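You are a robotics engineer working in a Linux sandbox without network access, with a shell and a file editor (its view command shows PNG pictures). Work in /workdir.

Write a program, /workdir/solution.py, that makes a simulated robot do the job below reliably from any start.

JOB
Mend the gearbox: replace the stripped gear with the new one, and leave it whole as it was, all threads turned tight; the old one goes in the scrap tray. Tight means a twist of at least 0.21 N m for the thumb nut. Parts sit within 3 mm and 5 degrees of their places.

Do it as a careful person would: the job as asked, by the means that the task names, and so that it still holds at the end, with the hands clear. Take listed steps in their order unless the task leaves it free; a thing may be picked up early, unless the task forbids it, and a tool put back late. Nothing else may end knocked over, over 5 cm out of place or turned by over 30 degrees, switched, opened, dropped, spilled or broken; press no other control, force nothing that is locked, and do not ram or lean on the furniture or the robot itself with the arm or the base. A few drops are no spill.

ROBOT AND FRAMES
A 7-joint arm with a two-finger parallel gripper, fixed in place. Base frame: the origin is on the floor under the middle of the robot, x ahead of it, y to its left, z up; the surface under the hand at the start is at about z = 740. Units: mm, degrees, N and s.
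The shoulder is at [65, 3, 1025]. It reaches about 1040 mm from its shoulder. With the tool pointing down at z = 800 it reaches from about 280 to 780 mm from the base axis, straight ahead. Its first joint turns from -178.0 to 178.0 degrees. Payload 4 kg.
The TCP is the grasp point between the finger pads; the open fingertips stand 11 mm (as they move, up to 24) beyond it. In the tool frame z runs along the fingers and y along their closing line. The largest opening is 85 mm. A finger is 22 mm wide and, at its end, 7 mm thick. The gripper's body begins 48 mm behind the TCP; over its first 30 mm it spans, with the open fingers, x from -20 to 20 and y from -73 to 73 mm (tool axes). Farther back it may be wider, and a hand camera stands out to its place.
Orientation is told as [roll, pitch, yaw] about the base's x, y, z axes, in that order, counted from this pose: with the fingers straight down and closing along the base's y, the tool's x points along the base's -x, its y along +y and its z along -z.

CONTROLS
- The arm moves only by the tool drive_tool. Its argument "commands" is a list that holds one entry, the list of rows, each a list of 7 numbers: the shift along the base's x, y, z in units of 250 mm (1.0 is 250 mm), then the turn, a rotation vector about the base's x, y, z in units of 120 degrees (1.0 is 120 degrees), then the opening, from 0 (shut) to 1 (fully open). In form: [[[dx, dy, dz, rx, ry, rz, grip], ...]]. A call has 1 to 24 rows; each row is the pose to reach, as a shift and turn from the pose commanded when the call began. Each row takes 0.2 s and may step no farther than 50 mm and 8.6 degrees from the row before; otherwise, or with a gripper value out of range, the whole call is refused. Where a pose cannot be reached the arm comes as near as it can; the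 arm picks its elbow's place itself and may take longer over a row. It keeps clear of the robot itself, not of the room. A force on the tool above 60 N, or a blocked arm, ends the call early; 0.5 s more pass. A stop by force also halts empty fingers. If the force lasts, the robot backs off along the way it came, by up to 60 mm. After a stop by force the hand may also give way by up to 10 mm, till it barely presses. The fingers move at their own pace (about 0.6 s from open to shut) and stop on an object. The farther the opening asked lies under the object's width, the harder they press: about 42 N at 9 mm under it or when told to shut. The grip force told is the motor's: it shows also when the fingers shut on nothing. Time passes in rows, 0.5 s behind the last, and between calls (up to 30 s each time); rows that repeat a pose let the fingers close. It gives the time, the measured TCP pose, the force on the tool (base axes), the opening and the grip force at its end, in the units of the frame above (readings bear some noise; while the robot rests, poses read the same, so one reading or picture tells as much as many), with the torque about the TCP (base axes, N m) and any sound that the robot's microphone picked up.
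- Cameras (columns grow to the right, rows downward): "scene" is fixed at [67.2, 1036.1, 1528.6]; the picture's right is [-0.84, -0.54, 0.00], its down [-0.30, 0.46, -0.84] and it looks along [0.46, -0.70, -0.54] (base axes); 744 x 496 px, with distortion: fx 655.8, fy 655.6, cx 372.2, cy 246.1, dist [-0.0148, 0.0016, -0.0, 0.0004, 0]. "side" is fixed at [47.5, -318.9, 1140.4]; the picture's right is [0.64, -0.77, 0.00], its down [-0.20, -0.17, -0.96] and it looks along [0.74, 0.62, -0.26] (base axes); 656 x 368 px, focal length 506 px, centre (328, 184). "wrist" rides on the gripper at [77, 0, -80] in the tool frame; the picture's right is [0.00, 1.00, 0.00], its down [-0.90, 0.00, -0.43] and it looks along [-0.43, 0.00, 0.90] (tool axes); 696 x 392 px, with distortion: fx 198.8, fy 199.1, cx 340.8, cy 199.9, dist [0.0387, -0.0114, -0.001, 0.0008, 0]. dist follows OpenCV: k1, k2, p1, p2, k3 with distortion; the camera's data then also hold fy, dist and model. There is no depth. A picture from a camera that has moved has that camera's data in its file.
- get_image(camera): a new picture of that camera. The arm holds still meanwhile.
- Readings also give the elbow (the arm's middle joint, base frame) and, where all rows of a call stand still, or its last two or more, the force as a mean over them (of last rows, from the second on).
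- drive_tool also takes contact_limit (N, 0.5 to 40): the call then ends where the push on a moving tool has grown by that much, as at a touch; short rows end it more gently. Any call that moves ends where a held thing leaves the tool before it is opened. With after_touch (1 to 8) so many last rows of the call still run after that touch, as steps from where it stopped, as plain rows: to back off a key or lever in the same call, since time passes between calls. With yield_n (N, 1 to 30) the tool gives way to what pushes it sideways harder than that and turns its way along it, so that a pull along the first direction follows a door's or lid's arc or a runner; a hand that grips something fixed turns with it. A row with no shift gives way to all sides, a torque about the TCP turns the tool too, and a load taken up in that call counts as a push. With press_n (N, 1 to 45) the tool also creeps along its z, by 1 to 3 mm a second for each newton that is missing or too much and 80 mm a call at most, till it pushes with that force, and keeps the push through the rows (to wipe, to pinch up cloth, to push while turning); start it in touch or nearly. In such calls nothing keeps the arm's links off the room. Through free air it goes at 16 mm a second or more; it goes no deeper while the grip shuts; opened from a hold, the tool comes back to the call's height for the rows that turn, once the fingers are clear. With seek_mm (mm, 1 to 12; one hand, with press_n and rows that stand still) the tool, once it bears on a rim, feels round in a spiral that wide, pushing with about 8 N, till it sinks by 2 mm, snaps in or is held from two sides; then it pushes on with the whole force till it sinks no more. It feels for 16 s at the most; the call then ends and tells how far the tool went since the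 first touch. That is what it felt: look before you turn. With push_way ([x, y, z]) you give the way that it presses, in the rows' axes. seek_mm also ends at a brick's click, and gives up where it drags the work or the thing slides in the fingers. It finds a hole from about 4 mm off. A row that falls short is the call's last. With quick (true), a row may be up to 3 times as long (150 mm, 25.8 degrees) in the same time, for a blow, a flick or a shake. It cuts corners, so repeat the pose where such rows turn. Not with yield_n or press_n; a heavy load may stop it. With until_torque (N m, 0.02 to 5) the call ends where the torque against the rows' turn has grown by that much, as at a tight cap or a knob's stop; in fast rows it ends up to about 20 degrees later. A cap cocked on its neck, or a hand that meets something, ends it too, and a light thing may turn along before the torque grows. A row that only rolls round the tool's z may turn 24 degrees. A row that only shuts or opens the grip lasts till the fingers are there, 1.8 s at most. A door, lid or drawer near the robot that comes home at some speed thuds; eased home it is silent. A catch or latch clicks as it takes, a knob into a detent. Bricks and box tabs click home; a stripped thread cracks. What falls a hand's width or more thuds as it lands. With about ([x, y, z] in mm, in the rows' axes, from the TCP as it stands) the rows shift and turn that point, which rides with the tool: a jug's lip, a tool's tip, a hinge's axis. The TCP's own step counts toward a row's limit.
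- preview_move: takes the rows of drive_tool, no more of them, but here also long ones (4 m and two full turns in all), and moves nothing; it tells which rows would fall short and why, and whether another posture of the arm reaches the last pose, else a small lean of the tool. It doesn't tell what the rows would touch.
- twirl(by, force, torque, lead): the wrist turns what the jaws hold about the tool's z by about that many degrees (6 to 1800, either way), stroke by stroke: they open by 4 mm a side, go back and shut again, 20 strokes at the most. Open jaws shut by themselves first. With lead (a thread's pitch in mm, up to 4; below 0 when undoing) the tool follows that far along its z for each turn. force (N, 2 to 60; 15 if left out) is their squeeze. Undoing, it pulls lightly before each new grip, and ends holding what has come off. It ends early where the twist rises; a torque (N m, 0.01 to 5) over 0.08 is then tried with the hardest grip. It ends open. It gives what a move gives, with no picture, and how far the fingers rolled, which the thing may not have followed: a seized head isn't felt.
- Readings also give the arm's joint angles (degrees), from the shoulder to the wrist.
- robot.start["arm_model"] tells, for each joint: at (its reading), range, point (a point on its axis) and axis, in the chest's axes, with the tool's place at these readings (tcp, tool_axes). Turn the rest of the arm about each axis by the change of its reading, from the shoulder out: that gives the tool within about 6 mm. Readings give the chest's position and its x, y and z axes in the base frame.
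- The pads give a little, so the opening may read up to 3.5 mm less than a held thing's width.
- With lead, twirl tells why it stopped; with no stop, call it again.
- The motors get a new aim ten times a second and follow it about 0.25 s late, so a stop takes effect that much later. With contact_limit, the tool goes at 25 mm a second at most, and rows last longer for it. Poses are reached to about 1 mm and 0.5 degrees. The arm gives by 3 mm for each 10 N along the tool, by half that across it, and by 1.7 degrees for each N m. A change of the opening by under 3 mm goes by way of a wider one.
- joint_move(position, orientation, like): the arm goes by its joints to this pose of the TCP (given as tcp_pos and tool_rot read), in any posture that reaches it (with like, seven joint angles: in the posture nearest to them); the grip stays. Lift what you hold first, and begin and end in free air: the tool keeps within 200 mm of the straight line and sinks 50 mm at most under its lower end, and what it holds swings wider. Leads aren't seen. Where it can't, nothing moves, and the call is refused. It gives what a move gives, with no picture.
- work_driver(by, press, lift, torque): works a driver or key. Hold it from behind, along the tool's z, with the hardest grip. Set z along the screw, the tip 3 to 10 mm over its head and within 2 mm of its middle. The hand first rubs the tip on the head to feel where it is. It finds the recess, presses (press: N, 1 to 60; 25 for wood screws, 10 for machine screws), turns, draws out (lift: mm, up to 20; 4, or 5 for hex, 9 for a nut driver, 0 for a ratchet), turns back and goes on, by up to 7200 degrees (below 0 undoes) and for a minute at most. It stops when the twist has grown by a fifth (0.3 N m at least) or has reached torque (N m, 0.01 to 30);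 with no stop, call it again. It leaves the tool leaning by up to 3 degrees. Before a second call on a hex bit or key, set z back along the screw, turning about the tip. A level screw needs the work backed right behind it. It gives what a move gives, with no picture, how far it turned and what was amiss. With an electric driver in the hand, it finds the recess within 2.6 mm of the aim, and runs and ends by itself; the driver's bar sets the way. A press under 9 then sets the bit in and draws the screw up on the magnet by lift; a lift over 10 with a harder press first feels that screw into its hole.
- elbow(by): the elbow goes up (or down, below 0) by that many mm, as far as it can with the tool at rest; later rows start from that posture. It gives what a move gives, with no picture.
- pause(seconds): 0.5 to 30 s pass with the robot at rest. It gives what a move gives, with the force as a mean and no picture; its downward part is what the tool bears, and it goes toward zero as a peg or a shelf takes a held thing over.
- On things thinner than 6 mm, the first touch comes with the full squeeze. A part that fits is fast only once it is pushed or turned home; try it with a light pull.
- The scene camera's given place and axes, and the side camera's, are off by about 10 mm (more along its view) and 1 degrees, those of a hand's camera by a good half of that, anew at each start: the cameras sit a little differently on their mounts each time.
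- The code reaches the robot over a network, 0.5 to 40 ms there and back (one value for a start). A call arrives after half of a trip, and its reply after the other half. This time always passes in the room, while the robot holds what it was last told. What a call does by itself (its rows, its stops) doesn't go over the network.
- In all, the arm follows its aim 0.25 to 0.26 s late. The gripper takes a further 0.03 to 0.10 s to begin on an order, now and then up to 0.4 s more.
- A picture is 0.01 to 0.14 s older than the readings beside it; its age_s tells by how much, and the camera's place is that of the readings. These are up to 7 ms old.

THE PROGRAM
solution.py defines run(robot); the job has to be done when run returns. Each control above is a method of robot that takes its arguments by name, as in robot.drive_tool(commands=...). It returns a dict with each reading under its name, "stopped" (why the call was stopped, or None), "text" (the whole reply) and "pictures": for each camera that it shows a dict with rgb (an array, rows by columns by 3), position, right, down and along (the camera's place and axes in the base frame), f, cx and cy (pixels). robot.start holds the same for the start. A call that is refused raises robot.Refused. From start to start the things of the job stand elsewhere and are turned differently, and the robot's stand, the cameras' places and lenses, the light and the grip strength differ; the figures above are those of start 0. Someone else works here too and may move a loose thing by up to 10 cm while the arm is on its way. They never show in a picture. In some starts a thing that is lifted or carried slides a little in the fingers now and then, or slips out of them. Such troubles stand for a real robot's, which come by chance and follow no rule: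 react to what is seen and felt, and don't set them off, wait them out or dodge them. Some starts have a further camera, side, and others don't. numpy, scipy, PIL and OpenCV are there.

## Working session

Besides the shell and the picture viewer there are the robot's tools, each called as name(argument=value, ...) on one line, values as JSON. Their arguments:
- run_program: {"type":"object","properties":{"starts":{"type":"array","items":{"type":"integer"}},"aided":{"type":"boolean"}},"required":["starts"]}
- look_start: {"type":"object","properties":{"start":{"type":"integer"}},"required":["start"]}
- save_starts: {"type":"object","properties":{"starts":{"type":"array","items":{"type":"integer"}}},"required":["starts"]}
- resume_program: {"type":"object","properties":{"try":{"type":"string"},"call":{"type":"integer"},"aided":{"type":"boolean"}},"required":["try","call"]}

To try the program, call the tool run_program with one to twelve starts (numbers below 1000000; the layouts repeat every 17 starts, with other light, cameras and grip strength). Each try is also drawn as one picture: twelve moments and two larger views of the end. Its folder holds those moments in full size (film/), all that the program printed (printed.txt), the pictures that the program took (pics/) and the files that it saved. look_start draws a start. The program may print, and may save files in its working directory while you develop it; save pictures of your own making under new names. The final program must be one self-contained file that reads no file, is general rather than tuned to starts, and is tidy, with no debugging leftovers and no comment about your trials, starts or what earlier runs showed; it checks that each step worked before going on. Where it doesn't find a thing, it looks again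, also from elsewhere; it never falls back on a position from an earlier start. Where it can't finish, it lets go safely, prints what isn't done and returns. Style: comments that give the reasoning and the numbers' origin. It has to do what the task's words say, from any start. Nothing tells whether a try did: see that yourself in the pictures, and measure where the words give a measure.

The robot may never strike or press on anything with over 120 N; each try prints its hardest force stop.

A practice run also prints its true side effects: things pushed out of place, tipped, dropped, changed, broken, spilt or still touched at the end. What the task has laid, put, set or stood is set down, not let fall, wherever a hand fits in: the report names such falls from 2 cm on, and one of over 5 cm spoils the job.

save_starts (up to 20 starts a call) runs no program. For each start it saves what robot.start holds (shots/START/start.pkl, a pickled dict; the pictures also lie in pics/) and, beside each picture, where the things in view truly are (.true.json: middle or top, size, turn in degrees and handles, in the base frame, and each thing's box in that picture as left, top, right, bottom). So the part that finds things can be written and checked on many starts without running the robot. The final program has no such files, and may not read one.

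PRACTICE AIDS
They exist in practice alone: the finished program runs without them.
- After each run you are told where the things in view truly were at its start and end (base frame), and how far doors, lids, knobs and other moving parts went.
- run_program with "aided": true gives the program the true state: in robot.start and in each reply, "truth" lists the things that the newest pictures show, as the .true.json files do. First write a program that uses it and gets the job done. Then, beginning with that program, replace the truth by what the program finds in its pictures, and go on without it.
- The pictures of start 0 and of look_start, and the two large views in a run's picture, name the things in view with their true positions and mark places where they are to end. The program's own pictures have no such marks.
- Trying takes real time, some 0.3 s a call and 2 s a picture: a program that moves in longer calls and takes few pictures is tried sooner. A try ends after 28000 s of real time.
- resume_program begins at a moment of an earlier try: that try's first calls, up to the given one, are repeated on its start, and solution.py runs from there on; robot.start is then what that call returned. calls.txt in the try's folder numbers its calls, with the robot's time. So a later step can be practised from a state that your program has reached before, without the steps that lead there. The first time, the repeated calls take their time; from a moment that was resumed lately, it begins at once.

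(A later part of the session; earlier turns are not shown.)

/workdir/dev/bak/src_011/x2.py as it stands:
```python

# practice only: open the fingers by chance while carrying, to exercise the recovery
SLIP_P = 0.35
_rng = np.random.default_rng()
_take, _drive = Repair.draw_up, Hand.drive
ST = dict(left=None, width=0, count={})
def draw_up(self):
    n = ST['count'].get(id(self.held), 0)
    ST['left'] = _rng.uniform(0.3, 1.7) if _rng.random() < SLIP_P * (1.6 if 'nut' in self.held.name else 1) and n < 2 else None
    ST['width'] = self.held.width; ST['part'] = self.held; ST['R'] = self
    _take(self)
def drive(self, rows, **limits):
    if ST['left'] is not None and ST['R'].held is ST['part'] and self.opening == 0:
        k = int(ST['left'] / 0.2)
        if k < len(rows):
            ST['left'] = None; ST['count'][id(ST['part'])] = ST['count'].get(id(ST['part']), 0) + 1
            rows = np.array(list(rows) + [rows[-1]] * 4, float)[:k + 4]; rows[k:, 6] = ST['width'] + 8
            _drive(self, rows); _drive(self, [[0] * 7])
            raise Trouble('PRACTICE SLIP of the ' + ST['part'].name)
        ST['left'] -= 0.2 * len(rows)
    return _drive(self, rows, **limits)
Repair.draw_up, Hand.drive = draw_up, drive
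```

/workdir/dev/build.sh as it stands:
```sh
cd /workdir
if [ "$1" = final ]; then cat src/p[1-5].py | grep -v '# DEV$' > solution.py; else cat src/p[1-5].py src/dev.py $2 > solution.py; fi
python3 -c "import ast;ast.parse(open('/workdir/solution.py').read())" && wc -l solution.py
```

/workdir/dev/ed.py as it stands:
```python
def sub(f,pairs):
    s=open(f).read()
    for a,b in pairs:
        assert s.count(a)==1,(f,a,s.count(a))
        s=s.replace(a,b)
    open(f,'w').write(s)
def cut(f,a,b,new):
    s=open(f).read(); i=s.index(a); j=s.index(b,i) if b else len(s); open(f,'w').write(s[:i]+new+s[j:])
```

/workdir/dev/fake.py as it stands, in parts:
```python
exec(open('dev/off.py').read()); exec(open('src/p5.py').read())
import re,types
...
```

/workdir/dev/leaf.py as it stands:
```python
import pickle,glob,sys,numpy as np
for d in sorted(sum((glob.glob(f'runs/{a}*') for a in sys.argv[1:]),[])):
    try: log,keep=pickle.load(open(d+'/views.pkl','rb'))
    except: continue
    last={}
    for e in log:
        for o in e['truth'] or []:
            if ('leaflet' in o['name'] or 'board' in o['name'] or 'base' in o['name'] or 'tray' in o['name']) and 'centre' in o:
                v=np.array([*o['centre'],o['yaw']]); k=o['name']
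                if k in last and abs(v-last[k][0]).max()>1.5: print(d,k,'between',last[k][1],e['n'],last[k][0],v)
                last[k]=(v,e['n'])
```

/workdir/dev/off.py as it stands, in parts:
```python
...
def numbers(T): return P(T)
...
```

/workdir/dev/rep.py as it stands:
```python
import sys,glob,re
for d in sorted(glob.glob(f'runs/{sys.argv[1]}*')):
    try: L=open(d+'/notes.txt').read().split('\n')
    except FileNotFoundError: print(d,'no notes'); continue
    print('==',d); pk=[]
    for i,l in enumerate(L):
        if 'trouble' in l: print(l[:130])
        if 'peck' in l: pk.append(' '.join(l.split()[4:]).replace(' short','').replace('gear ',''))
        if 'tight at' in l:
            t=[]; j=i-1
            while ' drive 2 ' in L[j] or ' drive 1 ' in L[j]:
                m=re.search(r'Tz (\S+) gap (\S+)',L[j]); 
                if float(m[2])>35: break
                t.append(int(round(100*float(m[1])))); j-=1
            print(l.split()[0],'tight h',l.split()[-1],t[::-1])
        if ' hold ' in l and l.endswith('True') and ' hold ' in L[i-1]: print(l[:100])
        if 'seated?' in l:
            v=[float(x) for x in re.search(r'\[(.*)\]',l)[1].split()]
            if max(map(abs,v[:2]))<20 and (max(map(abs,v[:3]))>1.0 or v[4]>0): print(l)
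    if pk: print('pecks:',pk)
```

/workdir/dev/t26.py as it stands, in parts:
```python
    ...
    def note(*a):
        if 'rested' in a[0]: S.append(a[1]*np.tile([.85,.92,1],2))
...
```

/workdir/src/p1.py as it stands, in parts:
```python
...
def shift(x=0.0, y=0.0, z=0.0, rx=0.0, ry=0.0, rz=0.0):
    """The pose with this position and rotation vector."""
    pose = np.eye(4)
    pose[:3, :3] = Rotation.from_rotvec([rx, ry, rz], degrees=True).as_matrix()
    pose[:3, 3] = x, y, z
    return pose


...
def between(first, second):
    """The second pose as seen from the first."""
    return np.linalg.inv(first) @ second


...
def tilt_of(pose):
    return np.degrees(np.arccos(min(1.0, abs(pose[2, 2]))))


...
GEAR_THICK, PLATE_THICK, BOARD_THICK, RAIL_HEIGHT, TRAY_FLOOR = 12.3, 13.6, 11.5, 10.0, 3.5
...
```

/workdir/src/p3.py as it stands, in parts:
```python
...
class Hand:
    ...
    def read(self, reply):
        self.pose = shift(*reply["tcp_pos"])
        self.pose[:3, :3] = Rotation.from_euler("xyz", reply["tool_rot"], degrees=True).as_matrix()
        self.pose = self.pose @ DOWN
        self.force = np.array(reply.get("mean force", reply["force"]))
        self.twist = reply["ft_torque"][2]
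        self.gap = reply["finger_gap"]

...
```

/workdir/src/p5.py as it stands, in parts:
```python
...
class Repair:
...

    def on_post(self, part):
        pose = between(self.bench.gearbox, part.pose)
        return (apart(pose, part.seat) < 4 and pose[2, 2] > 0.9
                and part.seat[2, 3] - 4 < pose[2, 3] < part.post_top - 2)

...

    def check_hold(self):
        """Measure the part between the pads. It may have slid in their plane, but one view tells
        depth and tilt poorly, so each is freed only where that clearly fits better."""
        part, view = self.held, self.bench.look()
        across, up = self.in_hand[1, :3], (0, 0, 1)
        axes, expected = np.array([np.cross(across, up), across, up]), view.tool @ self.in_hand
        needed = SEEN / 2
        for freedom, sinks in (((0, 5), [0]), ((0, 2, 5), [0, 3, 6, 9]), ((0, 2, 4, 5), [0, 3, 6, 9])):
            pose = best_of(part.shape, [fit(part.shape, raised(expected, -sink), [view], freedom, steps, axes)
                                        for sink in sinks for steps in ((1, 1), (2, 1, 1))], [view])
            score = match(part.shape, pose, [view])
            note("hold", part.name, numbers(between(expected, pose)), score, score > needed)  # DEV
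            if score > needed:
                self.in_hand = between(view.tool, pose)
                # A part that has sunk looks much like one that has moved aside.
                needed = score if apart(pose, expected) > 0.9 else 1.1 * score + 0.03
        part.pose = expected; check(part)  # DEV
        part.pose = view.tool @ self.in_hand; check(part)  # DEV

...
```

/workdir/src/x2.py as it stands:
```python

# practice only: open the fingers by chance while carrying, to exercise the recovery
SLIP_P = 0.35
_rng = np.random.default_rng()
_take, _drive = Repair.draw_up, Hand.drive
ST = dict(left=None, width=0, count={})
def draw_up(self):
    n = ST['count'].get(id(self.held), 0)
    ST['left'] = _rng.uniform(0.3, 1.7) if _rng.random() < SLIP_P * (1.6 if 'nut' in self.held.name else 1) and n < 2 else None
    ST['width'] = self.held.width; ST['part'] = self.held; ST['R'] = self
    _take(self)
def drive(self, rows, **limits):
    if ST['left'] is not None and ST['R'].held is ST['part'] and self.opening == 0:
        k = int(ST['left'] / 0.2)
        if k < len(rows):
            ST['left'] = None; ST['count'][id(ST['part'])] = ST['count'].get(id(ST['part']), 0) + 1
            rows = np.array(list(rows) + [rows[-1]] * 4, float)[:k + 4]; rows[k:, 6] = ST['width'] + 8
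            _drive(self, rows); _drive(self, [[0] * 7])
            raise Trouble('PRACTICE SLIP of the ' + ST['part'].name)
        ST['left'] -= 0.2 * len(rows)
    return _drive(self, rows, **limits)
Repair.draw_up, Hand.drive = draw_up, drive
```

run_program(starts=[48,44,45,46,47,49,50,51,52,53], aided=true)

```text
start 48: the program ran to its end; ended at 927 s after 578 calls; force stops 0; side effects: none; picture: runs/012_start48/film.png
truly, at the start (base frame, mm): new gear middle [708.0, -62.0, 758.0], turned 11.0 degrees; gear spacer middle [740.0, 84.0, 776.0], turned -90.0 degrees; small gear middle [740.0, 126.0, 788.0], turned -90.0 degrees; large gear middle [740.0, 84.0, 788.0], turned -90.0 degrees; gearbox cover middle [740.0, 110.0, 803.0], turned -90.0 degrees; thumb nut middle [740.0, 196.0, 808.0], turned -90.0 degrees; thumb nut middle [740.0, 24.0, 808.0], turned -90.0 degrees; stripped gear middle [740.0, 126.0, 776.0], turned -90.0 degrees; scrap tray top [795.0, 325.0, 755.0], turned -90.0 degrees
truly, at the end (base frame, mm): new gear middle [740.0, 126.0, 776.0], turned 32.0 degrees; gear spacer middle [740.0, 84.0, 776.0], turned -90.0 degrees; small gear middle [740.0, 126.0, 788.0], turned -88.0 degrees; large gear middle [740.0, 84.0, 788.0], turned -91.0 degrees; gearbox cover middle [740.0, 110.0, 803.0], turned -90.0 degrees; thumb nut middle [740.0, 196.0, 808.0], turned 138.0 degrees; thumb nut middle [740.0, 24.0, 808.0], turned -78.0 degrees; stripped gear middle [791.0, 323.0, 762.0], turned -158.0 degrees; scrap tray top [795.0, 325.0, 755.0], turned -90.0 degrees; gearbox base middle [740.0, 110.0, 784.0], turned -90.0 degrees; gearbox kit board middle [720.0, 110.0, 751.0], turned -90.0 degrees; scrap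 tray middle [795.0, 325.0, 765.0], turned -90.0 degrees; drive gearbox leaflet middle [985.0, 110.0, 873.0], turned -90.0 degrees
The gearbox is mended and the stripped gear lies in the scrap tray.
calls 578 clock 927.0 real 1768 cpu 52 troubles 0 pecks 6

start 44: the program ran to its end; ended at 895 s after 587 calls; force stops 0; side effects: none; picture: runs/012_start44/film.png
truly, at the start (base frame, mm): new gear middle [723.0, -141.0, 758.0], turned -87.0 degrees; small gear middle [640.0, 26.0, 788.0], turned -90.0 degrees; large gear middle [640.0, -16.0, 788.0], turned -90.0 degrees; gearbox cover middle [640.0, 10.0, 803.0], turned -90.0 degrees; thumb nut middle [640.0, 96.0, 808.0], turned -90.0 degrees; thumb nut middle [640.0, -76.0, 808.0], turned -90.0 degrees; stripped gear middle [640.0, 26.0, 776.0], turned -90.0 degrees; scrap tray top [695.0, 225.0, 755.0], turned -90.0 degrees; gearbox base middle [640.0, 10.0, 784.0], turned -90.0 degrees; gearbox kit board middle [620.0, 10.0, 751.0], turned -90.0 degrees
truly, at the end (base frame, mm): new gear middle [640.0, 27.0, 776.0], turned -90.0 degrees; small gear middle [640.0, 27.0, 788.0], turned -90.0 degrees; large gear middle [640.0, -15.0, 788.0], turned -90.0 degrees; gearbox cover middle [639.0, 10.0, 803.0], turned -90.0 degrees; thumb nut middle [640.0, 96.0, 808.0], turned -179.0 degrees; thumb nut middle [639.0, -76.0, 808.0], turned -140.0 degrees; stripped gear middle [695.0, 225.0, 762.0], turned -117.0 degrees; scrap tray top [695.0, 225.0, 755.0], turned -90.0 degrees; gearbox base middle [640.0, 10.0, 784.0], turned -90.0 degrees; gearbox kit board middle [620.0, 10.0, 751.0], turned -90.0 degrees; scrap tray middle [695.0, 225.0, 765.0], turned -90.0 degrees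; drive gearbox leaflet middle [896.0, -4.0, 873.0], turned -90.0 degrees
The gearbox is mended and the stripped gear lies in the scrap tray.
calls 587 clock 894.7 real 1636 cpu 55 troubles 1 pecks 1

start 45: the program ran to its end; ended at 882 s after 567 calls; force stops 0; side effects: none; picture: runs/012_start45/film.png
truly, at the start (base frame, mm): new gear middle [751.0, -185.0, 758.0], turned 76.0 degrees; gear spacer middle [690.0, 35.0, 776.0], turned -90.0 degrees; small gear middle [690.0, 76.0, 788.0], turned -90.0 degrees; large gear middle [690.0, 35.0, 788.0], turned -90.0 degrees; gearbox cover middle [690.0, 60.0, 803.0], turned -90.0 degrees; thumb nut middle [690.0, 146.0, 808.0], turned -90.0 degrees; thumb nut middle [690.0, -26.0, 808.0], turned -90.0 degrees; stripped gear middle [690.0, 76.0, 776.0], turned -90.0 degrees; scrap tray top [745.0, 275.0, 755.0], turned -90.0 degrees
truly, at the end (base frame, mm): new gear middle [691.0, 77.0, 776.0], turned 150.0 degrees; gear spacer middle [691.0, 35.0, 776.0], turned -90.0 degrees; small gear middle [691.0, 77.0, 788.0], turned -90.0 degrees; large gear middle [691.0, 35.0, 788.0], turned -90.0 degrees; gearbox cover middle [691.0, 60.0, 803.0], turned -90.0 degrees; thumb nut middle [690.0, 146.0, 808.0], turned -159.0 degrees; thumb nut middle [691.0, -26.0, 808.0], turned -178.0 degrees; stripped gear middle [743.0, 275.0, 762.0], turned -160.0 degrees; scrap tray top [745.0, 275.0, 755.0], turned -90.0 degrees; gearbox base middle [690.0, 60.0, 784.0], turned -90.0 degrees; gearbox kit board middle [670.0, 60.0, 751.0], turned -90.0 degrees; scrap tray middle [745.0, 275.0, 765.0], turned -90.0 degrees; drive gearbox leaflet middle [938.0, 74.0, 873.0], turned -90.0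 degrees
The gearbox is mended and the stripped gear lies in the scrap tray.
calls 567 clock 882.3 real 1667 cpu 53 troubles 0 pecks 4

start 46: the program ran to its end; ended at 856 s after 564 calls; force stops 0; side effects: none; picture: runs/012_start46/film.png
truly, at the start (base frame, mm): new gear middle [725.0, -174.0, 758.0], turned 50.0 degrees; small gear middle [640.0, -24.0, 788.0], turned -90.0 degrees; large gear middle [640.0, -66.0, 788.0], turned -90.0 degrees; gearbox cover middle [640.0, -40.0, 803.0], turned -90.0 degrees; thumb nut middle [640.0, 46.0, 808.0], turned -90.0 degrees; thumb nut middle [640.0, -126.0, 808.0], turned -90.0 degrees; stripped gear middle [640.0, -24.0, 776.0], turned -90.0 degrees; scrap tray top [695.0, 175.0, 755.0], turned -90.0 degrees
truly, at the end (base frame, mm): new gear middle [639.0, -24.0, 776.0], turned 30.0 degrees; small gear middle [639.0, -24.0, 788.0], turned -90.0 degrees; large gear middle [640.0, -65.0, 788.0], turned -90.0 degrees; gearbox cover middle [640.0, -40.0, 803.0], turned -90.0 degrees; thumb nut middle [639.0, 46.0, 808.0], turned -171.0 degrees; thumb nut middle [640.0, -126.0, 808.0], turned -101.0 degrees; stripped gear middle [695.0, 175.0, 762.0], turned -91.0 degrees; scrap tray top [695.0, 175.0, 755.0], turned -90.0 degrees; gearbox base middle [639.0, -40.0, 784.0], turned -90.0 degrees; gearbox kit board middle [620.0, -40.0, 751.0], turned -90.0 degrees; scrap tray middle [695.0, 175.0, 765.0], turned -90.0 degrees; drive gearbox leaflet middle [893.0, -39.0, 873.0], turned -88.0 degrees
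The gearbox is mended and the stripped gear lies in the scrap tray.
calls 564 clock 856.5 real 1659 cpu 53 troubles 0 pecks 1

start 47: the program ran to its end; ended at 1254 s after 802 calls; force stops 0; side effects: none; picture: runs/012_start47/film.png
truly, at the start (base frame, mm): new gear middle [670.0, -303.0, 758.0], turned -67.0 degrees; small gear middle [640.0, -74.0, 788.0], turned -90.0 degrees; large gear middle [640.0, -115.0, 788.0], turned -90.0 degrees; gearbox cover middle [640.0, -90.0, 803.0], turned -90.0 degrees; thumb nut middle [640.0, -4.0, 808.0], turned -90.0 degrees; thumb nut middle [640.0, -176.0, 808.0], turned -90.0 degrees; stripped gear middle [640.0, -74.0, 776.0], turned -90.0 degrees; scrap tray top [695.0, 125.0, 755.0], turned -90.0 degrees; gearbox base middle [640.0, -90.0, 784.0], turned -90.0 degrees; gearbox kit board middle [620.0, -90.0, 751.0], turned -90.0 degrees; drive gearbox leaflet middle [885.0, -90.0, 873.0], turned -90.0 degrees
truly, at the end (base frame, mm): new gear middle [640.0, -73.0, 776.0], turned -30.0 degrees; small gear middle [640.0, -73.0, 788.0], turned -90.0 degrees; large gear middle [640.0, -115.0, 788.0], turned -90.0 degrees; gearbox cover middle [640.0, -89.0, 803.0], turned -90.0 degrees; thumb nut middle [639.0, -3.0, 808.0], turned 43.0 degrees; thumb nut middle [640.0, -175.0, 808.0], turned -142.0 degrees; stripped gear middle [695.0, 125.0, 762.0], turned -95.0 degrees; scrap tray top [695.0, 125.0, 755.0], turned -90.0 degrees; gearbox base middle [640.0, -89.0, 784.0], turned -90.0 degrees; gearbox kit board middle [620.0, -90.0, 751.0], turned -90.0 degrees; scrap tray middle [695.0, 125.0, 765.0], turned -90.0 degrees; drive gearbox leaflet middle [885.0, -90.0,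 873.0], turned -90.0 degrees
The gearbox is mended and the stripped gear lies in the scrap tray.
calls 802 clock 1253.5 real 2224 cpu 66 troubles 2 pecks 29

start 49: the program ran to its end; ended at 920 s after 596 calls; force stops 0; side effects: none; picture: runs/012_start49/film.png
truly, at the start (base frame, mm): new gear middle [555.0, -327.0, 758.0], turned 104.0 degrees; gear spacer middle [640.0, -216.0, 776.0], turned -90.0 degrees; small gear middle [640.0, -174.0, 788.0], turned -90.0 degrees; large gear middle [640.0, -216.0, 788.0], turned -90.0 degrees; gearbox cover middle [640.0, -190.0, 803.0], turned -90.0 degrees; thumb nut middle [640.0, -104.0, 808.0], turned -90.0 degrees; thumb nut middle [640.0, -276.0, 808.0], turned -90.0 degrees; stripped gear middle [640.0, -174.0, 776.0], turned -90.0 degrees; scrap tray top [695.0, 25.0, 755.0], turned -90.0 degrees; scrap tray middle [695.0, 25.0, 765.0], turned -90.0 degrees; gearbox base middle [640.0, -190.0, 784.0], turned -90.0 degrees; gearbox kit board middle [620.0, -190.0, 751.0], turned -90.0 degrees
truly, at the end (base frame, mm): new gear middle [640.0, -173.0, 776.0], turned 90.0 degrees; gear spacer middle [640.0, -215.0, 776.0], turned -90.0 degrees; small gear middle [640.0, -173.0, 788.0], turned -90.0 degrees; large gear middle [640.0, -215.0, 788.0], turned -90.0 degrees; gearbox cover middle [640.0, -190.0, 803.0], turned -90.0 degrees; thumb nut middle [640.0, -104.0, 808.0], turned 179.0 degrees; thumb nut middle [640.0, -276.0, 808.0], turned -139.0 degrees; stripped gear middle [695.0, 25.0, 762.0], turned -163.0 degrees; scrap tray top [695.0, 25.0, 755.0], turned -90.0 degrees; gearbox base middle [640.0, -190.0, 784.0], turned -90.0 degrees; gearbox kit board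 middle [620.0, -190.0, 751.0], turned -90.0 degrees; scrap tray middle [695.0, 25.0, 765.0], turned -90.0 degrees; drive gearbox leaflet middle [894.0, -203.0, 873.0], turned -88.0 degrees
The gearbox is mended and the stripped gear lies in the scrap tray.
calls 596 clock 919.6 real 1633 cpu 64 troubles 2 pecks 2

start 50: the program ran to its end; ended at 870 s after 572 calls; force stops 0; side effects: none; picture: runs/012_start50/film.png
truly, at the start (base frame, mm): new gear middle [696.0, -147.0, 758.0], turned -124.0 degrees; gear spacer middle [640.0, -16.0, 776.0], turned -90.0 degrees; small gear middle [640.0, 26.0, 788.0], turned -90.0 degrees; large gear middle [640.0, -16.0, 788.0], turned -90.0 degrees; gearbox cover middle [640.0, 10.0, 803.0], turned -90.0 degrees; thumb nut middle [640.0, 96.0, 808.0], turned -90.0 degrees; thumb nut middle [640.0, -76.0, 808.0], turned -90.0 degrees; stripped gear middle [640.0, 26.0, 776.0], turned -90.0 degrees; scrap tray top [695.0, 225.0, 755.0], turned -90.0 degrees; scrap tray middle [695.0, 225.0, 765.0], turned -90.0 degrees
truly, at the end (base frame, mm): new gear middle [639.0, 26.0, 776.0], turned -150.0 degrees; gear spacer middle [639.0, -15.0, 776.0], turned -90.0 degrees; small gear middle [639.0, 26.0, 788.0], turned -90.0 degrees; large gear middle [639.0, -15.0, 788.0], turned -90.0 degrees; gearbox cover middle [639.0, 10.0, 803.0], turned -90.0 degrees; thumb nut middle [639.0, 96.0, 808.0], turned -180.0 degrees; thumb nut middle [639.0, -76.0, 808.0], turned -178.0 degrees; stripped gear middle [694.0, 224.0, 762.0], turned -162.0 degrees; scrap tray top [695.0, 225.0, 755.0], turned -90.0 degrees; gearbox base middle [639.0, 10.0, 784.0], turned -90.0 degrees; gearbox kit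 board middle [620.0, 10.0, 751.0], turned -90.0 degrees; scrap tray middle [695.0, 225.0, 765.0], turned -90.0 degrees; drive gearbox leaflet middle [889.0, 7.0, 873.0], turned -89.0 degrees
The gearbox is mended and the stripped gear lies in the scrap tray.
calls 572 clock 869.6 real 1600 cpu 55 troubles 0 pecks 4

start 51: the program ran to its end; ended at 898 s after 581 calls; force stops 0; side effects: none; picture: runs/012_start51/film.png
truly, at the start (base frame, mm): new gear middle [744.0, -12.0, 758.0], turned 67.0 degrees; small gear middle [640.0, 226.0, 788.0], turned -90.0 degrees; large gear middle [640.0, 184.0, 788.0], turned -90.0 degrees; gearbox cover middle [640.0, 210.0, 803.0], turned -90.0 degrees; thumb nut middle [640.0, 296.0, 808.0], turned -90.0 degrees; thumb nut middle [640.0, 124.0, 808.0], turned -90.0 degrees; stripped gear middle [640.0, 226.0, 776.0], turned -90.0 degrees; scrap tray top [695.0, 425.0, 755.0], turned -90.0 degrees; gearbox kit board middle [620.0, 210.0, 751.0], turned -90.0 degrees; gearbox base middle [640.0, 210.0, 784.0], turned -90.0 degrees
truly, at the end (base frame, mm): new gear middle [640.0, 227.0, 776.0], turned 91.0 degrees; small gear middle [640.0, 227.0, 788.0], turned -90.0 degrees; large gear middle [640.0, 185.0, 788.0], turned -89.0 degrees; gearbox cover middle [640.0, 210.0, 803.0], turned -90.0 degrees; thumb nut middle [641.0, 296.0, 808.0], turned -178.0 degrees; thumb nut middle [640.0, 124.0, 808.0], turned -174.0 degrees; stripped gear middle [692.0, 423.0, 762.0], turned -148.0 degrees; scrap tray top [695.0, 425.0, 755.0], turned -90.0 degrees; gearbox base middle [640.0, 210.0, 784.0], turned -90.0 degrees; gearbox kit board middle [620.0, 210.0, 751.0], turned -90.0 degrees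; scrap tray middle [695.0, 425.0, 765.0], turned -90.0 degrees; drive gearbox leaflet middle [894.0, 219.0, 873.0], turned -89.0 degrees
The gearbox is mended and the stripped gear lies in the scrap tray.
calls 581 clock 898.1 real 1640 cpu 55 troubles 0 pecks 10

start 52: the program ran to its end; ended at 872 s after 565 calls; force stops 0; side effects: none; picture: runs/012_start52/film.png
truly, at the start (base frame, mm): new gear middle [792.0, -259.0, 758.0], turned 34.0 degrees; gear spacer middle [690.0, -16.0, 776.0], turned -90.0 degrees; small gear middle [690.0, 26.0, 788.0], turned -90.0 degrees; large gear middle [690.0, -16.0, 788.0], turned -90.0 degrees; gearbox cover middle [690.0, 10.0, 803.0], turned -90.0 degrees; thumb nut middle [690.0, 96.0, 808.0], turned -90.0 degrees; thumb nut middle [690.0, -76.0, 808.0], turned -90.0 degrees; stripped gear middle [690.0, 26.0, 776.0], turned -90.0 degrees; scrap tray top [745.0, 225.0, 755.0], turned -90.0 degrees; gearbox base middle [690.0, 10.0, 784.0], turned -90.0 degrees; gearbox kit board middle [670.0, 10.0, 751.0], turned -90.0 degrees; scrap tray middle [745.0, 225.0, 765.0], turned -90.0 degrees; drive gearbox leaflet middle [937.0, 16.0, 873.0], turned -90.0 degrees
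truly, at the end (base frame, mm): new gear middle [690.0, 27.0, 776.0], turned 150.0 degrees; gear spacer middle [689.0, -15.0, 776.0], turned -90.0 degrees; small gear middle [690.0, 27.0, 788.0], turned -90.0 degrees; large gear middle [690.0, -15.0, 788.0], turned -90.0 degrees; gearbox cover middle [690.0, 11.0, 803.0], turned -90.0 degrees; thumb nut middle [689.0, 96.0, 808.0], turned -179.0 degrees; thumb nut middle [689.0, -76.0, 808.0], turned -177.0 degrees; stripped gear middle [744.0, 225.0, 762.0], turned -163.0 degrees; scrap tray top [745.0, 225.0, 755.0], turned -90.0 degrees; gearbox base middle [689.0, 10.0, 784.0], turned -90.0 degrees; gearbox kit board middle [670.0, 10.0, 751.0], turned -90.0 degrees; scrap tray middle [745.0, 225.0, 765.0], turned -90.0 degrees; drive gearbox leaflet middle [937.0, 16.0, 873.0], turned -90.0 degrees
The gearbox is mended and the stripped gear lies in the scrap tray.
calls 565 clock 871.9 real 1601 cpu 52 troubles 0 pecks 1

start 53: the program ran to its end; ended at 896 s after 583 calls; force stops 0; side effects: none; picture: runs/012_start53/film.png
truly, at the start (base frame, mm): new gear middle [639.0, -301.0, 758.0], turned -100.0 degrees; small gear middle [640.0, -74.0, 788.0], turned -90.0 degrees; large gear middle [640.0, -116.0, 788.0], turned -90.0 degrees; gearbox cover middle [640.0, -90.0, 803.0], turned -90.0 degrees; thumb nut middle [640.0, -4.0, 808.0], turned -90.0 degrees; thumb nut middle [640.0, -176.0, 808.0], turned -90.0 degrees; stripped gear middle [640.0, -74.0, 776.0], turned -90.0 degrees; scrap tray top [695.0, 125.0, 755.0], turned -90.0 degrees
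truly, at the end (base frame, mm): new gear middle [640.0, -74.0, 776.0], turned -90.0 degrees; small gear middle [640.0, -74.0, 788.0], turned -90.0 degrees; large gear middle [640.0, -115.0, 788.0], turned -90.0 degrees; gearbox cover middle [640.0, -90.0, 803.0], turned -90.0 degrees; thumb nut middle [640.0, -4.0, 808.0], turned -180.0 degrees; thumb nut middle [640.0, -176.0, 808.0], turned -101.0 degrees; stripped gear middle [694.0, 125.0, 762.0], turned -95.0 degrees; scrap tray top [695.0, 125.0, 755.0], turned -90.0 degrees; gearbox base middle [640.0, -90.0, 784.0], turned -90.0 degrees; gearbox kit board middle [620.0, -90.0, 751.0], turned -90.0 degrees; scrap tray middle [695.0, 125.0, 765.0], turned -90.0 degrees; drive gearbox leaflet middle [885.0, -116.0, 873.0], turned -91.0 degrees
The gearbox is mended and the stripped gear lies in the scrap tray.
calls 583 clock 896.3 real 1708 cpu 61 troubles 1 pecks 1
```

```bash
cd /workdir; python3 dev/rep.py 012; python3 dev/leaf.py 012; cat dev/show.sh
```

```text
== runs/012_start44
455 tight h -0.8 [-2, -3, -9, 9, 27, 18, 28, 23, 47, 33]
477 736 ##   trouble: the fingers shut to 0 mm, which is not the thumb nut
576 tight h -1.3 [2, 16, 18, 12, 7, 5, -4, -9, 14, 21, 28, 27, 32, 37]
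586 893 seated? thumb nut [-0.59 -0.07 -1.14 17.87  0.  ]
pecks: ['new 12.9 0 [1. 1.8]']
== runs/012_start45
274 465 hold new gear [ 0.91  0.01 -0.28  0.2   0.  ] 0.48 True
274 465 hold new gear [ 1.11  0.02 -0.12  0.22  0.54] 0.48 True
461 tight h -1.3 [-5, 18, 20, 32, 27, 35, 29, 44, 55]
471 736 seated? thumb nut [-0.4   0.37 -1.5  17.99  0.  ]
556 tight h -1.3 [-7, 25, 24, 30, 37, 41]
566 880 seated? thumb nut [-0.5   0.28 -1.42 17.21  0.  ]
pecks: ['small 7.4 0 [-0.3 0.4]', 'cover 18.8 0 [0. 0.]', 'thumb nut 4.4 0 [-0.1 0.9]', 'thumb nut 4.3 1 [0.8 0.4]']
== runs/012_start46
354 548 hold cover [-0.35  0.03 -0.41 -0.03  1.87] 0.60 True
456 tight h -1.0 [-9, -14, -4, 17, 21, 26, 19, 42, 28, 35, 60]
553 tight h -0.9 [-9, 21, 17, 22, 31, 24, 46, 50]
563 855 seated? thumb nut [-0.06 -0.19 -1.01 25.96  0.  ]
pecks: ['new 10.7 0 [ 0.4 -0.2]']
== runs/012_start47
273 455 ##   trouble: stopped in row 8: the held thing left the tool; the commanded pose is now the measured one
293 480 hold new gear [ 0.98  1.68  0.93 -0.26  0.  ] 0.40 True
293 480 hold new gear [ 0.96  1.67  0.91 -0.26  0.02] 0.40 True
326 523 ##   trouble: the new gear stops 5 mm short of its seat
468 709 hold thumb nut [-0.28  0.8   0.46 -5.67  0.  ] 0.51 True
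542 tight h -1.0 [7, 18, 26, 40, 23, 37, 45]
644 tight h -1.3 [-15, -12, 15, 22, 26, 31, 33]
654 995 seated? thumb nut [-2.66 -0.14 -2.81 18.66  8.26]
715 1118 hold thumb nut [-0.53 -0.24 -2.16 -7.37  0.  ] 0.49 True
791 tight h -0.9 [4, 8, -2, -5, -14, -2, 17, 20, 28, 34, 39]
pecks: ['new 16.6 0 [0.9 1.3]', 'new 11.8 1 [1.6 0.8]', 'new 5.1 1 [-1. 1.2]', 'new 5.1 1 [0.8 1.3]', 'new 5.1 2 [ 3.2 -0.4]', 'new 5.2 3 [-0.7 2.1]', 'new 5.0 4 [-0.6 1.1]', 'new 5.1 5 [0.9 0.4]', 'new 5.6 6 [-3.4 1.2]', 'new 5.1 7 [ 0.5 -1.1]', 'new 5.0 8 [2.4 1.8]', 'new 4.9 9 [-2. 1.1]', 'new 5.1 10 [ 2.1 -1.3]', 'new 5.1 11 [-0.3 1.3]', 'new 5.1 12 [-0.1 -2.6]', 'new 5.2 13 [0.7 0.6]', 'new 23.4 0 [-0.2 0.4]', 'new 22.9 1 [-0.9 1.1]', 'new 13.1 2 [ 1.2 -0.8]', 'new 13.5 1 [-1. -0.8]', 'new 15.3 2 [-1. -0.9]', 'new 10.3 3 [-0.8 0.4]', 'cover 19.9 0 [-0.2 0.1]', 'cover 19.0 1 [-0.1 -1.3]', 'cover 19.9 2 [-0.7 0.1]', 'thumb nut 5.2 0 [-1.2 -0.2]', 'thumb nut 5.4 0 [0.4 0.6]', 'thumb nut 5.7 1 [0. 0.1]', 'thumb nut 5.2 2 [-0.7 -1. ]']
== runs/012_start48
461 tight h -1.0 [6, 22, 23, 21, 38, 31]
471 761 seated? thumb nut [-0.1   0.17 -1.12 18.29  0.  ]
567 tight h -1.5 [3, 10, 11, 9, -1, -2, -4, -11, 9, 19, 21, 29, 25, 34, 29, 48, 56]
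pecks: ['new 22.9 0 [-0.6 0.4]', 'new 15.8 1 [-0.2 -0.6]', 'new 16.4 1 [-2. -0.2]', 'new 11.8 2 [1.3 0.3]', 'small 9.8 0 [-0.5 -0.6]', 'small 10.6 1 [-0.9 -1.4]']
== runs/012_start49
352 551 ##   trouble: the fingers shut to 0 mm, which is not the cover
371 579 ##   trouble: the cover has to be laid flat first
489 tight h -1.0 [0, 29, 28, 28, 35, 39]
585 tight h -1.1 [12, 24, 35, 30, 28, 32, 34]
595 918 seated? thumb nut [-0.48  0.15 -1.16 16.02  0.  ]
pecks: ['new 21.2 0 [-2. -0.5]', 'cover 7.8 0 [-1.2 0.2]']
== runs/012_start50
274 453 hold new gear [ 0.75  0.01 -3.69 -0.32  0.  ] 0.43 True
457 tight h -1.1 [-4, 21, 27, 29, 35, 42]
561 tight h -1.0 [8, 10, 7, 2, 2, -2, -12, -11, 14, 17, 29, 36, 28, 36, 41]
571 868 seated? thumb nut [-0.2   0.09 -1.16 16.65  0.  ]
pecks: ['new 23.7 0 [-1.8 2.3]', 'new 20.0 1 [0.4 1.3]', 'new 15.9 1 [-0.4 0.9]', 'new 4.0 1 [0.6 2.1]']
== runs/012_start51
474 tight h -1.4 [-6, 17, 9, 3, 4, -4, -7, -16, -7, 18, 25, 31, 33]
570 tight h -1.1 [-1, 23, 29, 32, 37]
pecks: ['new 18.5 0 [ 0.6 -1. ]', 'new 14.7 1 [-1. -0.6]', 'new 16.9 1 [-0.6 -1.3]', 'new 9.7 2 [-2. -3.4]', 'large 6.3 0 [-0.4 -0.5]', 'large 5.8 1 [-1. 0.3]', 'small 12.7 0 [0.3 0.6]', 'cover 6.8 0 [-0.5 -1. ]', 'thumb nut 5.8 0 [1.1 0.8]', 'thumb nut 5.4 0 [-0.2 0.3]']
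== runs/012_start52
354 560 hold cover [ 0.23 -0.02 -4.85 -0.01  3.75] 0.57 True
451 tight h -1.1 [1, 14, 24, 29, 37, 36]
475 735 hold thumb nut [ 0.1  -0.02 -1.75 -0.91  0.  ] 0.49 True
554 tight h -0.8 [1, 14, 10, 11, 4, -2, -8, -13, 15, 22, 36, 27, 40, 44]
564 870 seated? thumb nut [-0.37  0.22 -1.12 17.41  0.  ]
pecks: ['new 19.2 0 [-0.5 0. ]']
== runs/012_start53
327 524 ##   trouble: the fingers shut to 0 mm, which is not the small gear
473 tight h -1.2 [-4, 15, 20, 26, 25, 30, 26, 34, 60]
483 746 seated? thumb nut [-1.2  -0.01 -1.86 15.43  4.02]
572 tight h -1.0 [-7, 0, -13, 11, 19, 24, 27, 30, 36, 34]
582 895 seated? thumb nut [-1.23  0.11 -1.97 17.3   4.09]
pecks: ['large 3.8 0 [-1.3 -0.6]']
grep -E "${4:-FOUND|grasp|##|park|outline}" runs/$1/notes.txt | awk -v a=$2 -v b=$3 '$1>=a && $1<=b' | sed 's/  */ /g' | cut -c1-${5:-135}
```

```bash
cd /workdir && for s in runs/012_start*; do grep -B2 "seated? thumb" $s/notes.txt | grep -v '^--' | sed 's/  */ /g' | cut -c1-150 | grep -v FOUND | paste - - ; done; sh dev/show.sh 012_start47 640 660 '.' 190
```

```text
465 723 rested [0.54 0.54 0.51]	465 723 seated? thumb nut [-0.07 -0.21 -0. 16.71 0. ]
586 893 rested [0.52 0.51 0.41]	586 893 seated? thumb nut [-0.59 -0.07 -1.14 17.87 0. ]
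471 736 rested [0.52 0.52 0.46]	471 736 seated? thumb nut [-0.4 0.37 -1.5 17.99 0. ]
566 880 rested [0.52 0.5 0.43]	566 880 seated? thumb nut [-0.5 0.28 -1.42 17.21 0. ]
466 711 rested [0.56 0.56 0.52]	466 711 seated? thumb nut [ 0.52 0.32 0. 15.43 0. ]
563 855 rested [0.44 0.54 0.41]	563 855 seated? thumb nut [-0.06 -0.19 -1.01 25.96 0. ]
552 842 rested [0.49 0.49 0.49]	552 842 seated? thumb nut [ 0.29 0.07 -0. 14.81 0. ]
654 995 rested [0.45 0.41 0.35]	654 995 seated? thumb nut [-2.66 -0.14 -2.81 18.66 8.26]
801 1252 rested [0.4 0.4 0.39]	801 1252 seated? thumb nut [ 0.11 0.27 -0. -0.22 0. ]
471 761 rested [0.54 0.54 0.49]	471 761 seated? thumb nut [-0.1 0.17 -1.12 18.29 0. ]
577 925 rested [0.46 0.49 0.46]	577 925 seated? thumb nut [ 0.03 -0.1 0. 14.14 0. ]
499 773 rested [0.52 0.51 0.48]	499 773 seated? thumb nut [-0.18 0.26 0. 17.18 0. ]
595 918 rested [0.52 0.5 0.44]	595 918 seated? thumb nut [-0.48 0.15 -1.16 16.02 0. ]
467 717 rested [0.48 0.5 0.47]	467 717 seated? thumb nut [ 0.07 -0.09 -0. -1.19 0. ]
571 868 rested [0.43 0.44 0.38]	571 868 seated? thumb nut [-0.2 0.09 -1.16 16.65 0. ]
484 748 rested [0.49 0.49 0.49]	484 748 seated? thumb nut [-0.13 -0.18 -0. 1.94 0. ]
580 897 rested [0.48 0.47 0.49]	580 897 seated? thumb nut [-0.03 0.11 -0. -0.74 0. ]
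461 719 rested [0.45 0.46 0.46]	461 719 seated? thumb nut [-0.13 -0.09 0. -0.79 0. ]
564 870 rested [0.51 0.49 0.44]	564 870 seated? thumb nut [-0.37 0.22 -1.12 17.41 0. ]
483 746 rested [0.51 0.47 0.41]	483 746 seated? thumb nut [-1.2 -0.01 -1.86 15.43 4.02]
582 895 rested [0.45 0.38 0.36]	582 895 seated? thumb nut [-1.23 0.11 -1.97 17.3 4.09]
640 984 drive 1 {} [639.7 -4.2 828.5 215.9 0.24 0.18] miss [-0.19 0.05 -0.18 0.1 -0.04 -0.19] F [-0.7 -1.8 0.8] Tz 0.15 gap 27.60 
641 984 drive 1 {} [639.8 -4. 828.5 214.1 0.25 0.17] miss [ 0. -0.05 -0.18 0.1 -0.03 -0.39] F [-0.8 -2.2 0.2] Tz 0.22 gap 27.60 
642 985 drive 1 {} [639.8 -4. 828.5 212.3 0.12 0.19] miss [ 0. -0.05 -0.18 -0. -0.13 -0.59] F [-1.2 -1.9 0. ] Tz 0.26 gap 27.60 
643 986 drive 1 {} [639.7 -3.9 828.4 210.5 0.07 0.27] miss [-0.04 -0.19 -0.08 -0.01 -0.22 -0.79] F [-1.3 -2.3 -0.3] Tz 0.31 gap 27.60 
644 986 drive 1 {} [639.7 -3.9 828.4 208.5 0.08 0.27] miss [-0.04 -0.19 -0.08 -0.01 -0.21 -0.79] F [-1.4 -3.3 -0.6] Tz 0.33 gap 27.60 
644 986 ## tight at height -1.3
645 987 drive 1 {} [640.2 -3.2 828.4 207.8 0.09 0.05] miss [ 0.73 -0.58 -0.08 -0.11 -0.01 -0.09] F [-0.32 -0.4 -0.04] Tz 0.00 gap 42.90 
646 988 drive 1 {} [641.2 -5.6 861.9 207.8 0.09 0.05] miss [ 0.49 2.01 -1.87 -0.11 -0.01 -0.09] F [-0.2 -0.4 0. ] Tz -0.01 gap 42.90 
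647 991 drive 11 {} [ 639.1 -148.8 859.1 269.9 -0.1 0. ] miss [ 0.84 -0.7 0.94 0. -0.1 0.1 ] F [ 0.09 -0.02 0.06] Tz 0.00 gap 85.40 
649 992 drive 4 {} [639.3 -88.7 862.3 269.9 -0.1 0. ] miss [ 0.94 -0.5 -2.26 0. -0.1 0.1 ] F [-0.22 0.55 0.21] Tz -0.01 gap 85.40 
650 992 plate [639.71 -89.35 752.04 90.1 0. ] moved [0.17 0.01 0. 0.19 0. ] 0.40
651 994 drive 3 {} [638.8 -65.9 860.9 269.9 -0.1 0. ] miss [-2.26 -1.25 -0.86 0. -0.1 0.1 ] F [-0.26 0.19 0.05] Tz -0.02 gap 85.40 
653 995 drive 4 {} [638.9 -3.3 860.2 269.9 -0.1 0. ] miss [ 0.34 -1.15 -0.16 0. -0.1 0.1 ] F [ 0.21 0.42 -0.12] Tz 0.01 gap 85.40 
654 995 candidate thumb nut [639.91 -5.98 798.96 108.57 8.21] [0.44 0.47] [ 0.31 -1.21]
654 995 rested [0.45 0.41 0.35]
654 995 FOUND thumb nut [639.9 -6.13 798.73 108.68 8.26] ERR [-0.25 -1.15 -2.44] yaw 7.7 true tilt 0
654 995 seated? thumb nut [-2.66 -0.14 -2.81 18.66 8.26]
655 1001 drive 24 {} [639.8 -2.8 859.3 91.8 -0.09 -0.2 ] miss [-0.69 -0.04 0.74 0.2 0.1 0.07] F [ 0. -0.6 1.4] Tz -0.02 gap 39.60 
656 1002 drive 4 {} [640.1 -2.4 858.8 62.1 0.09 -0.05] miss [-1.11 0.2 1.24 0. -0.1 0.09] F [0.1 0.1 0.4] Tz 0.00 gap 39.60 
657 1003 drive 1 {} [639.5 -2.1 851.1 62.3 0.09 -0.05] miss [-1.1 0.87 1.55 -0. -0.1 -0.11] F [-0.6 -0.5 0.3] Tz 0.03 gap 39.60 
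658 1005 drive 6 {'contact_limit': 5} [639.6 -3.4 827.7 62.3 0.14 0.04] miss [ 0.01 0.17 0.95 -0.1 -0.1 -0.11] F [-0.3 1.1 1. ] Tz -0.01 gap 39.60 
659 1006 drive 1 {} [639.8 -3.6 828.7 62.4 0.09 -0.05] miss [ 0.09 -0.11 -0.13 0.01 -0.09 -0.2 ] F [ 0.97 -0.62 0.11] Tz 0.18 gap 29.60 
660 1010 drive 11 {} [639.9 -4. 829.5 297.3 -0.18 -0.09] miss [-0.54 -0.1 -0.93 0. -0.21 -0.1 ] F [-2.6 -0.8 2.6] Tz -0.02 gap 27.60 
```

```bash
cd /workdir && python3 - <<'EOF'
exec(open('dev/ed.py').read())
cut('src/p5.py','    def on_post(self, part):','    def check_hold(self):','''    def off_seat(self, part):
        """How far the part's top is seen above its place, or infinity if it isn't on its posts.
        The bounds allow for the fit, which a post's end in the bore misleads a little."""
        top = shift(z=part.shape.height)
        pose = between(self.bench.gearbox @ part.seat @ top, part.pose @ top)
        note("seated?", part.name, numbers(pose))  # DEV
        if np.linalg.norm(pose[:2, 3]) > 3.5 or pose[2, 3] < -6 or pose[2, 2] < 0.9:
            return np.inf
        return pose[2, 3]

''')
EOF
grep -n "on_post\|seated" src/*.py; for s in runs/012_start* runs/009_start*; do grep "seated?" $s/notes.txt | grep -v thumb | sed 's/  */ /g' | awk '{$1="";$2="";print}' ; done | python3 -c "
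import sys,re,numpy as np
d={}
for l in sys.stdin:
    n=l.split('?')[1].split('[')[0].strip(); v=np.array(l.split('[')[1].split(']')[0].split(),float)
    if abs(v[:3]).max()<12: d.setdefault(n,[]).append(v)
for n,v in d.items(): v=np.array(v); print(n,len(v),v.min(0),v.max(0))
"
```

```text
src/p1.py:152:PITCH, THREAD = 1.25, 8.75  # M8 studs; a seated nut is seven turns down its thread
src/p5.py:128:        if part in self.bench.nuts and self.on_post(part):
src/p5.py:216:        note("seated?", part.name, numbers(pose))  # DEV
src/p5.py:380:        part.fitted = self.seated(part)
src/p5.py:390:        nut.fitted = nut in self.tight and self.seated(nut)
src/x3.py:15:    if part is R.bench.old and R.on_post(part): R.park(); return False
new gear 18 [ -0.45  -0.26   0.   -59.97   0.  ] [ 0.13  0.44  0.   60.2   0.  ]
large gear 18 [-0.56 -0.34  0.   -0.26  0.  ] [0.13 0.43 0.   1.19 0.  ]
small gear 18 [-0.76 -0.21  0.   -0.49  0.  ] [ 0.2   0.49  0.   60.76  0.  ]
cover 18 [-0.57 -0.6   0.   -0.24  0.  ] [0.47 0.28 0.   0.45 0.  ]
```

```bash
cd /workdir && python3 - <<'EOF'
exec(open('dev/ed.py').read())
cut('src/p5.py','    def off_seat(self, part):','    def check_hold(self):','''    def off_seat(self, part):
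        """The pose of the part's top, which is what the camera measures, from where it belongs."""
        top = shift(z=part.shape.height)
        return between(self.bench.gearbox @ part.seat @ top, part.pose @ top)

    def on_post(self, part):
        off = self.off_seat(part)
        return (np.linalg.norm(off[:2, 3]) < 4 and off[2, 2] > 0.9
                and -GEAR_THICK / 2 < off[2, 3] < part.post_top - part.seat[2, 3] - 2)

    def seated(self, part):
        """The posts fix its place; no edge of it may stand higher than the task's 3 mm."""
        off = self.off_seat(part)
        note("seated?", part.name, numbers(off))  # DEV
        return self.on_post(part) and off[2, 3] + np.radians(tilt_of(off)) * part.shape.size[0] < 3

''')
EOF
sh dev/build.sh dev src/x2.py
```

```text
1613 solution.py
```

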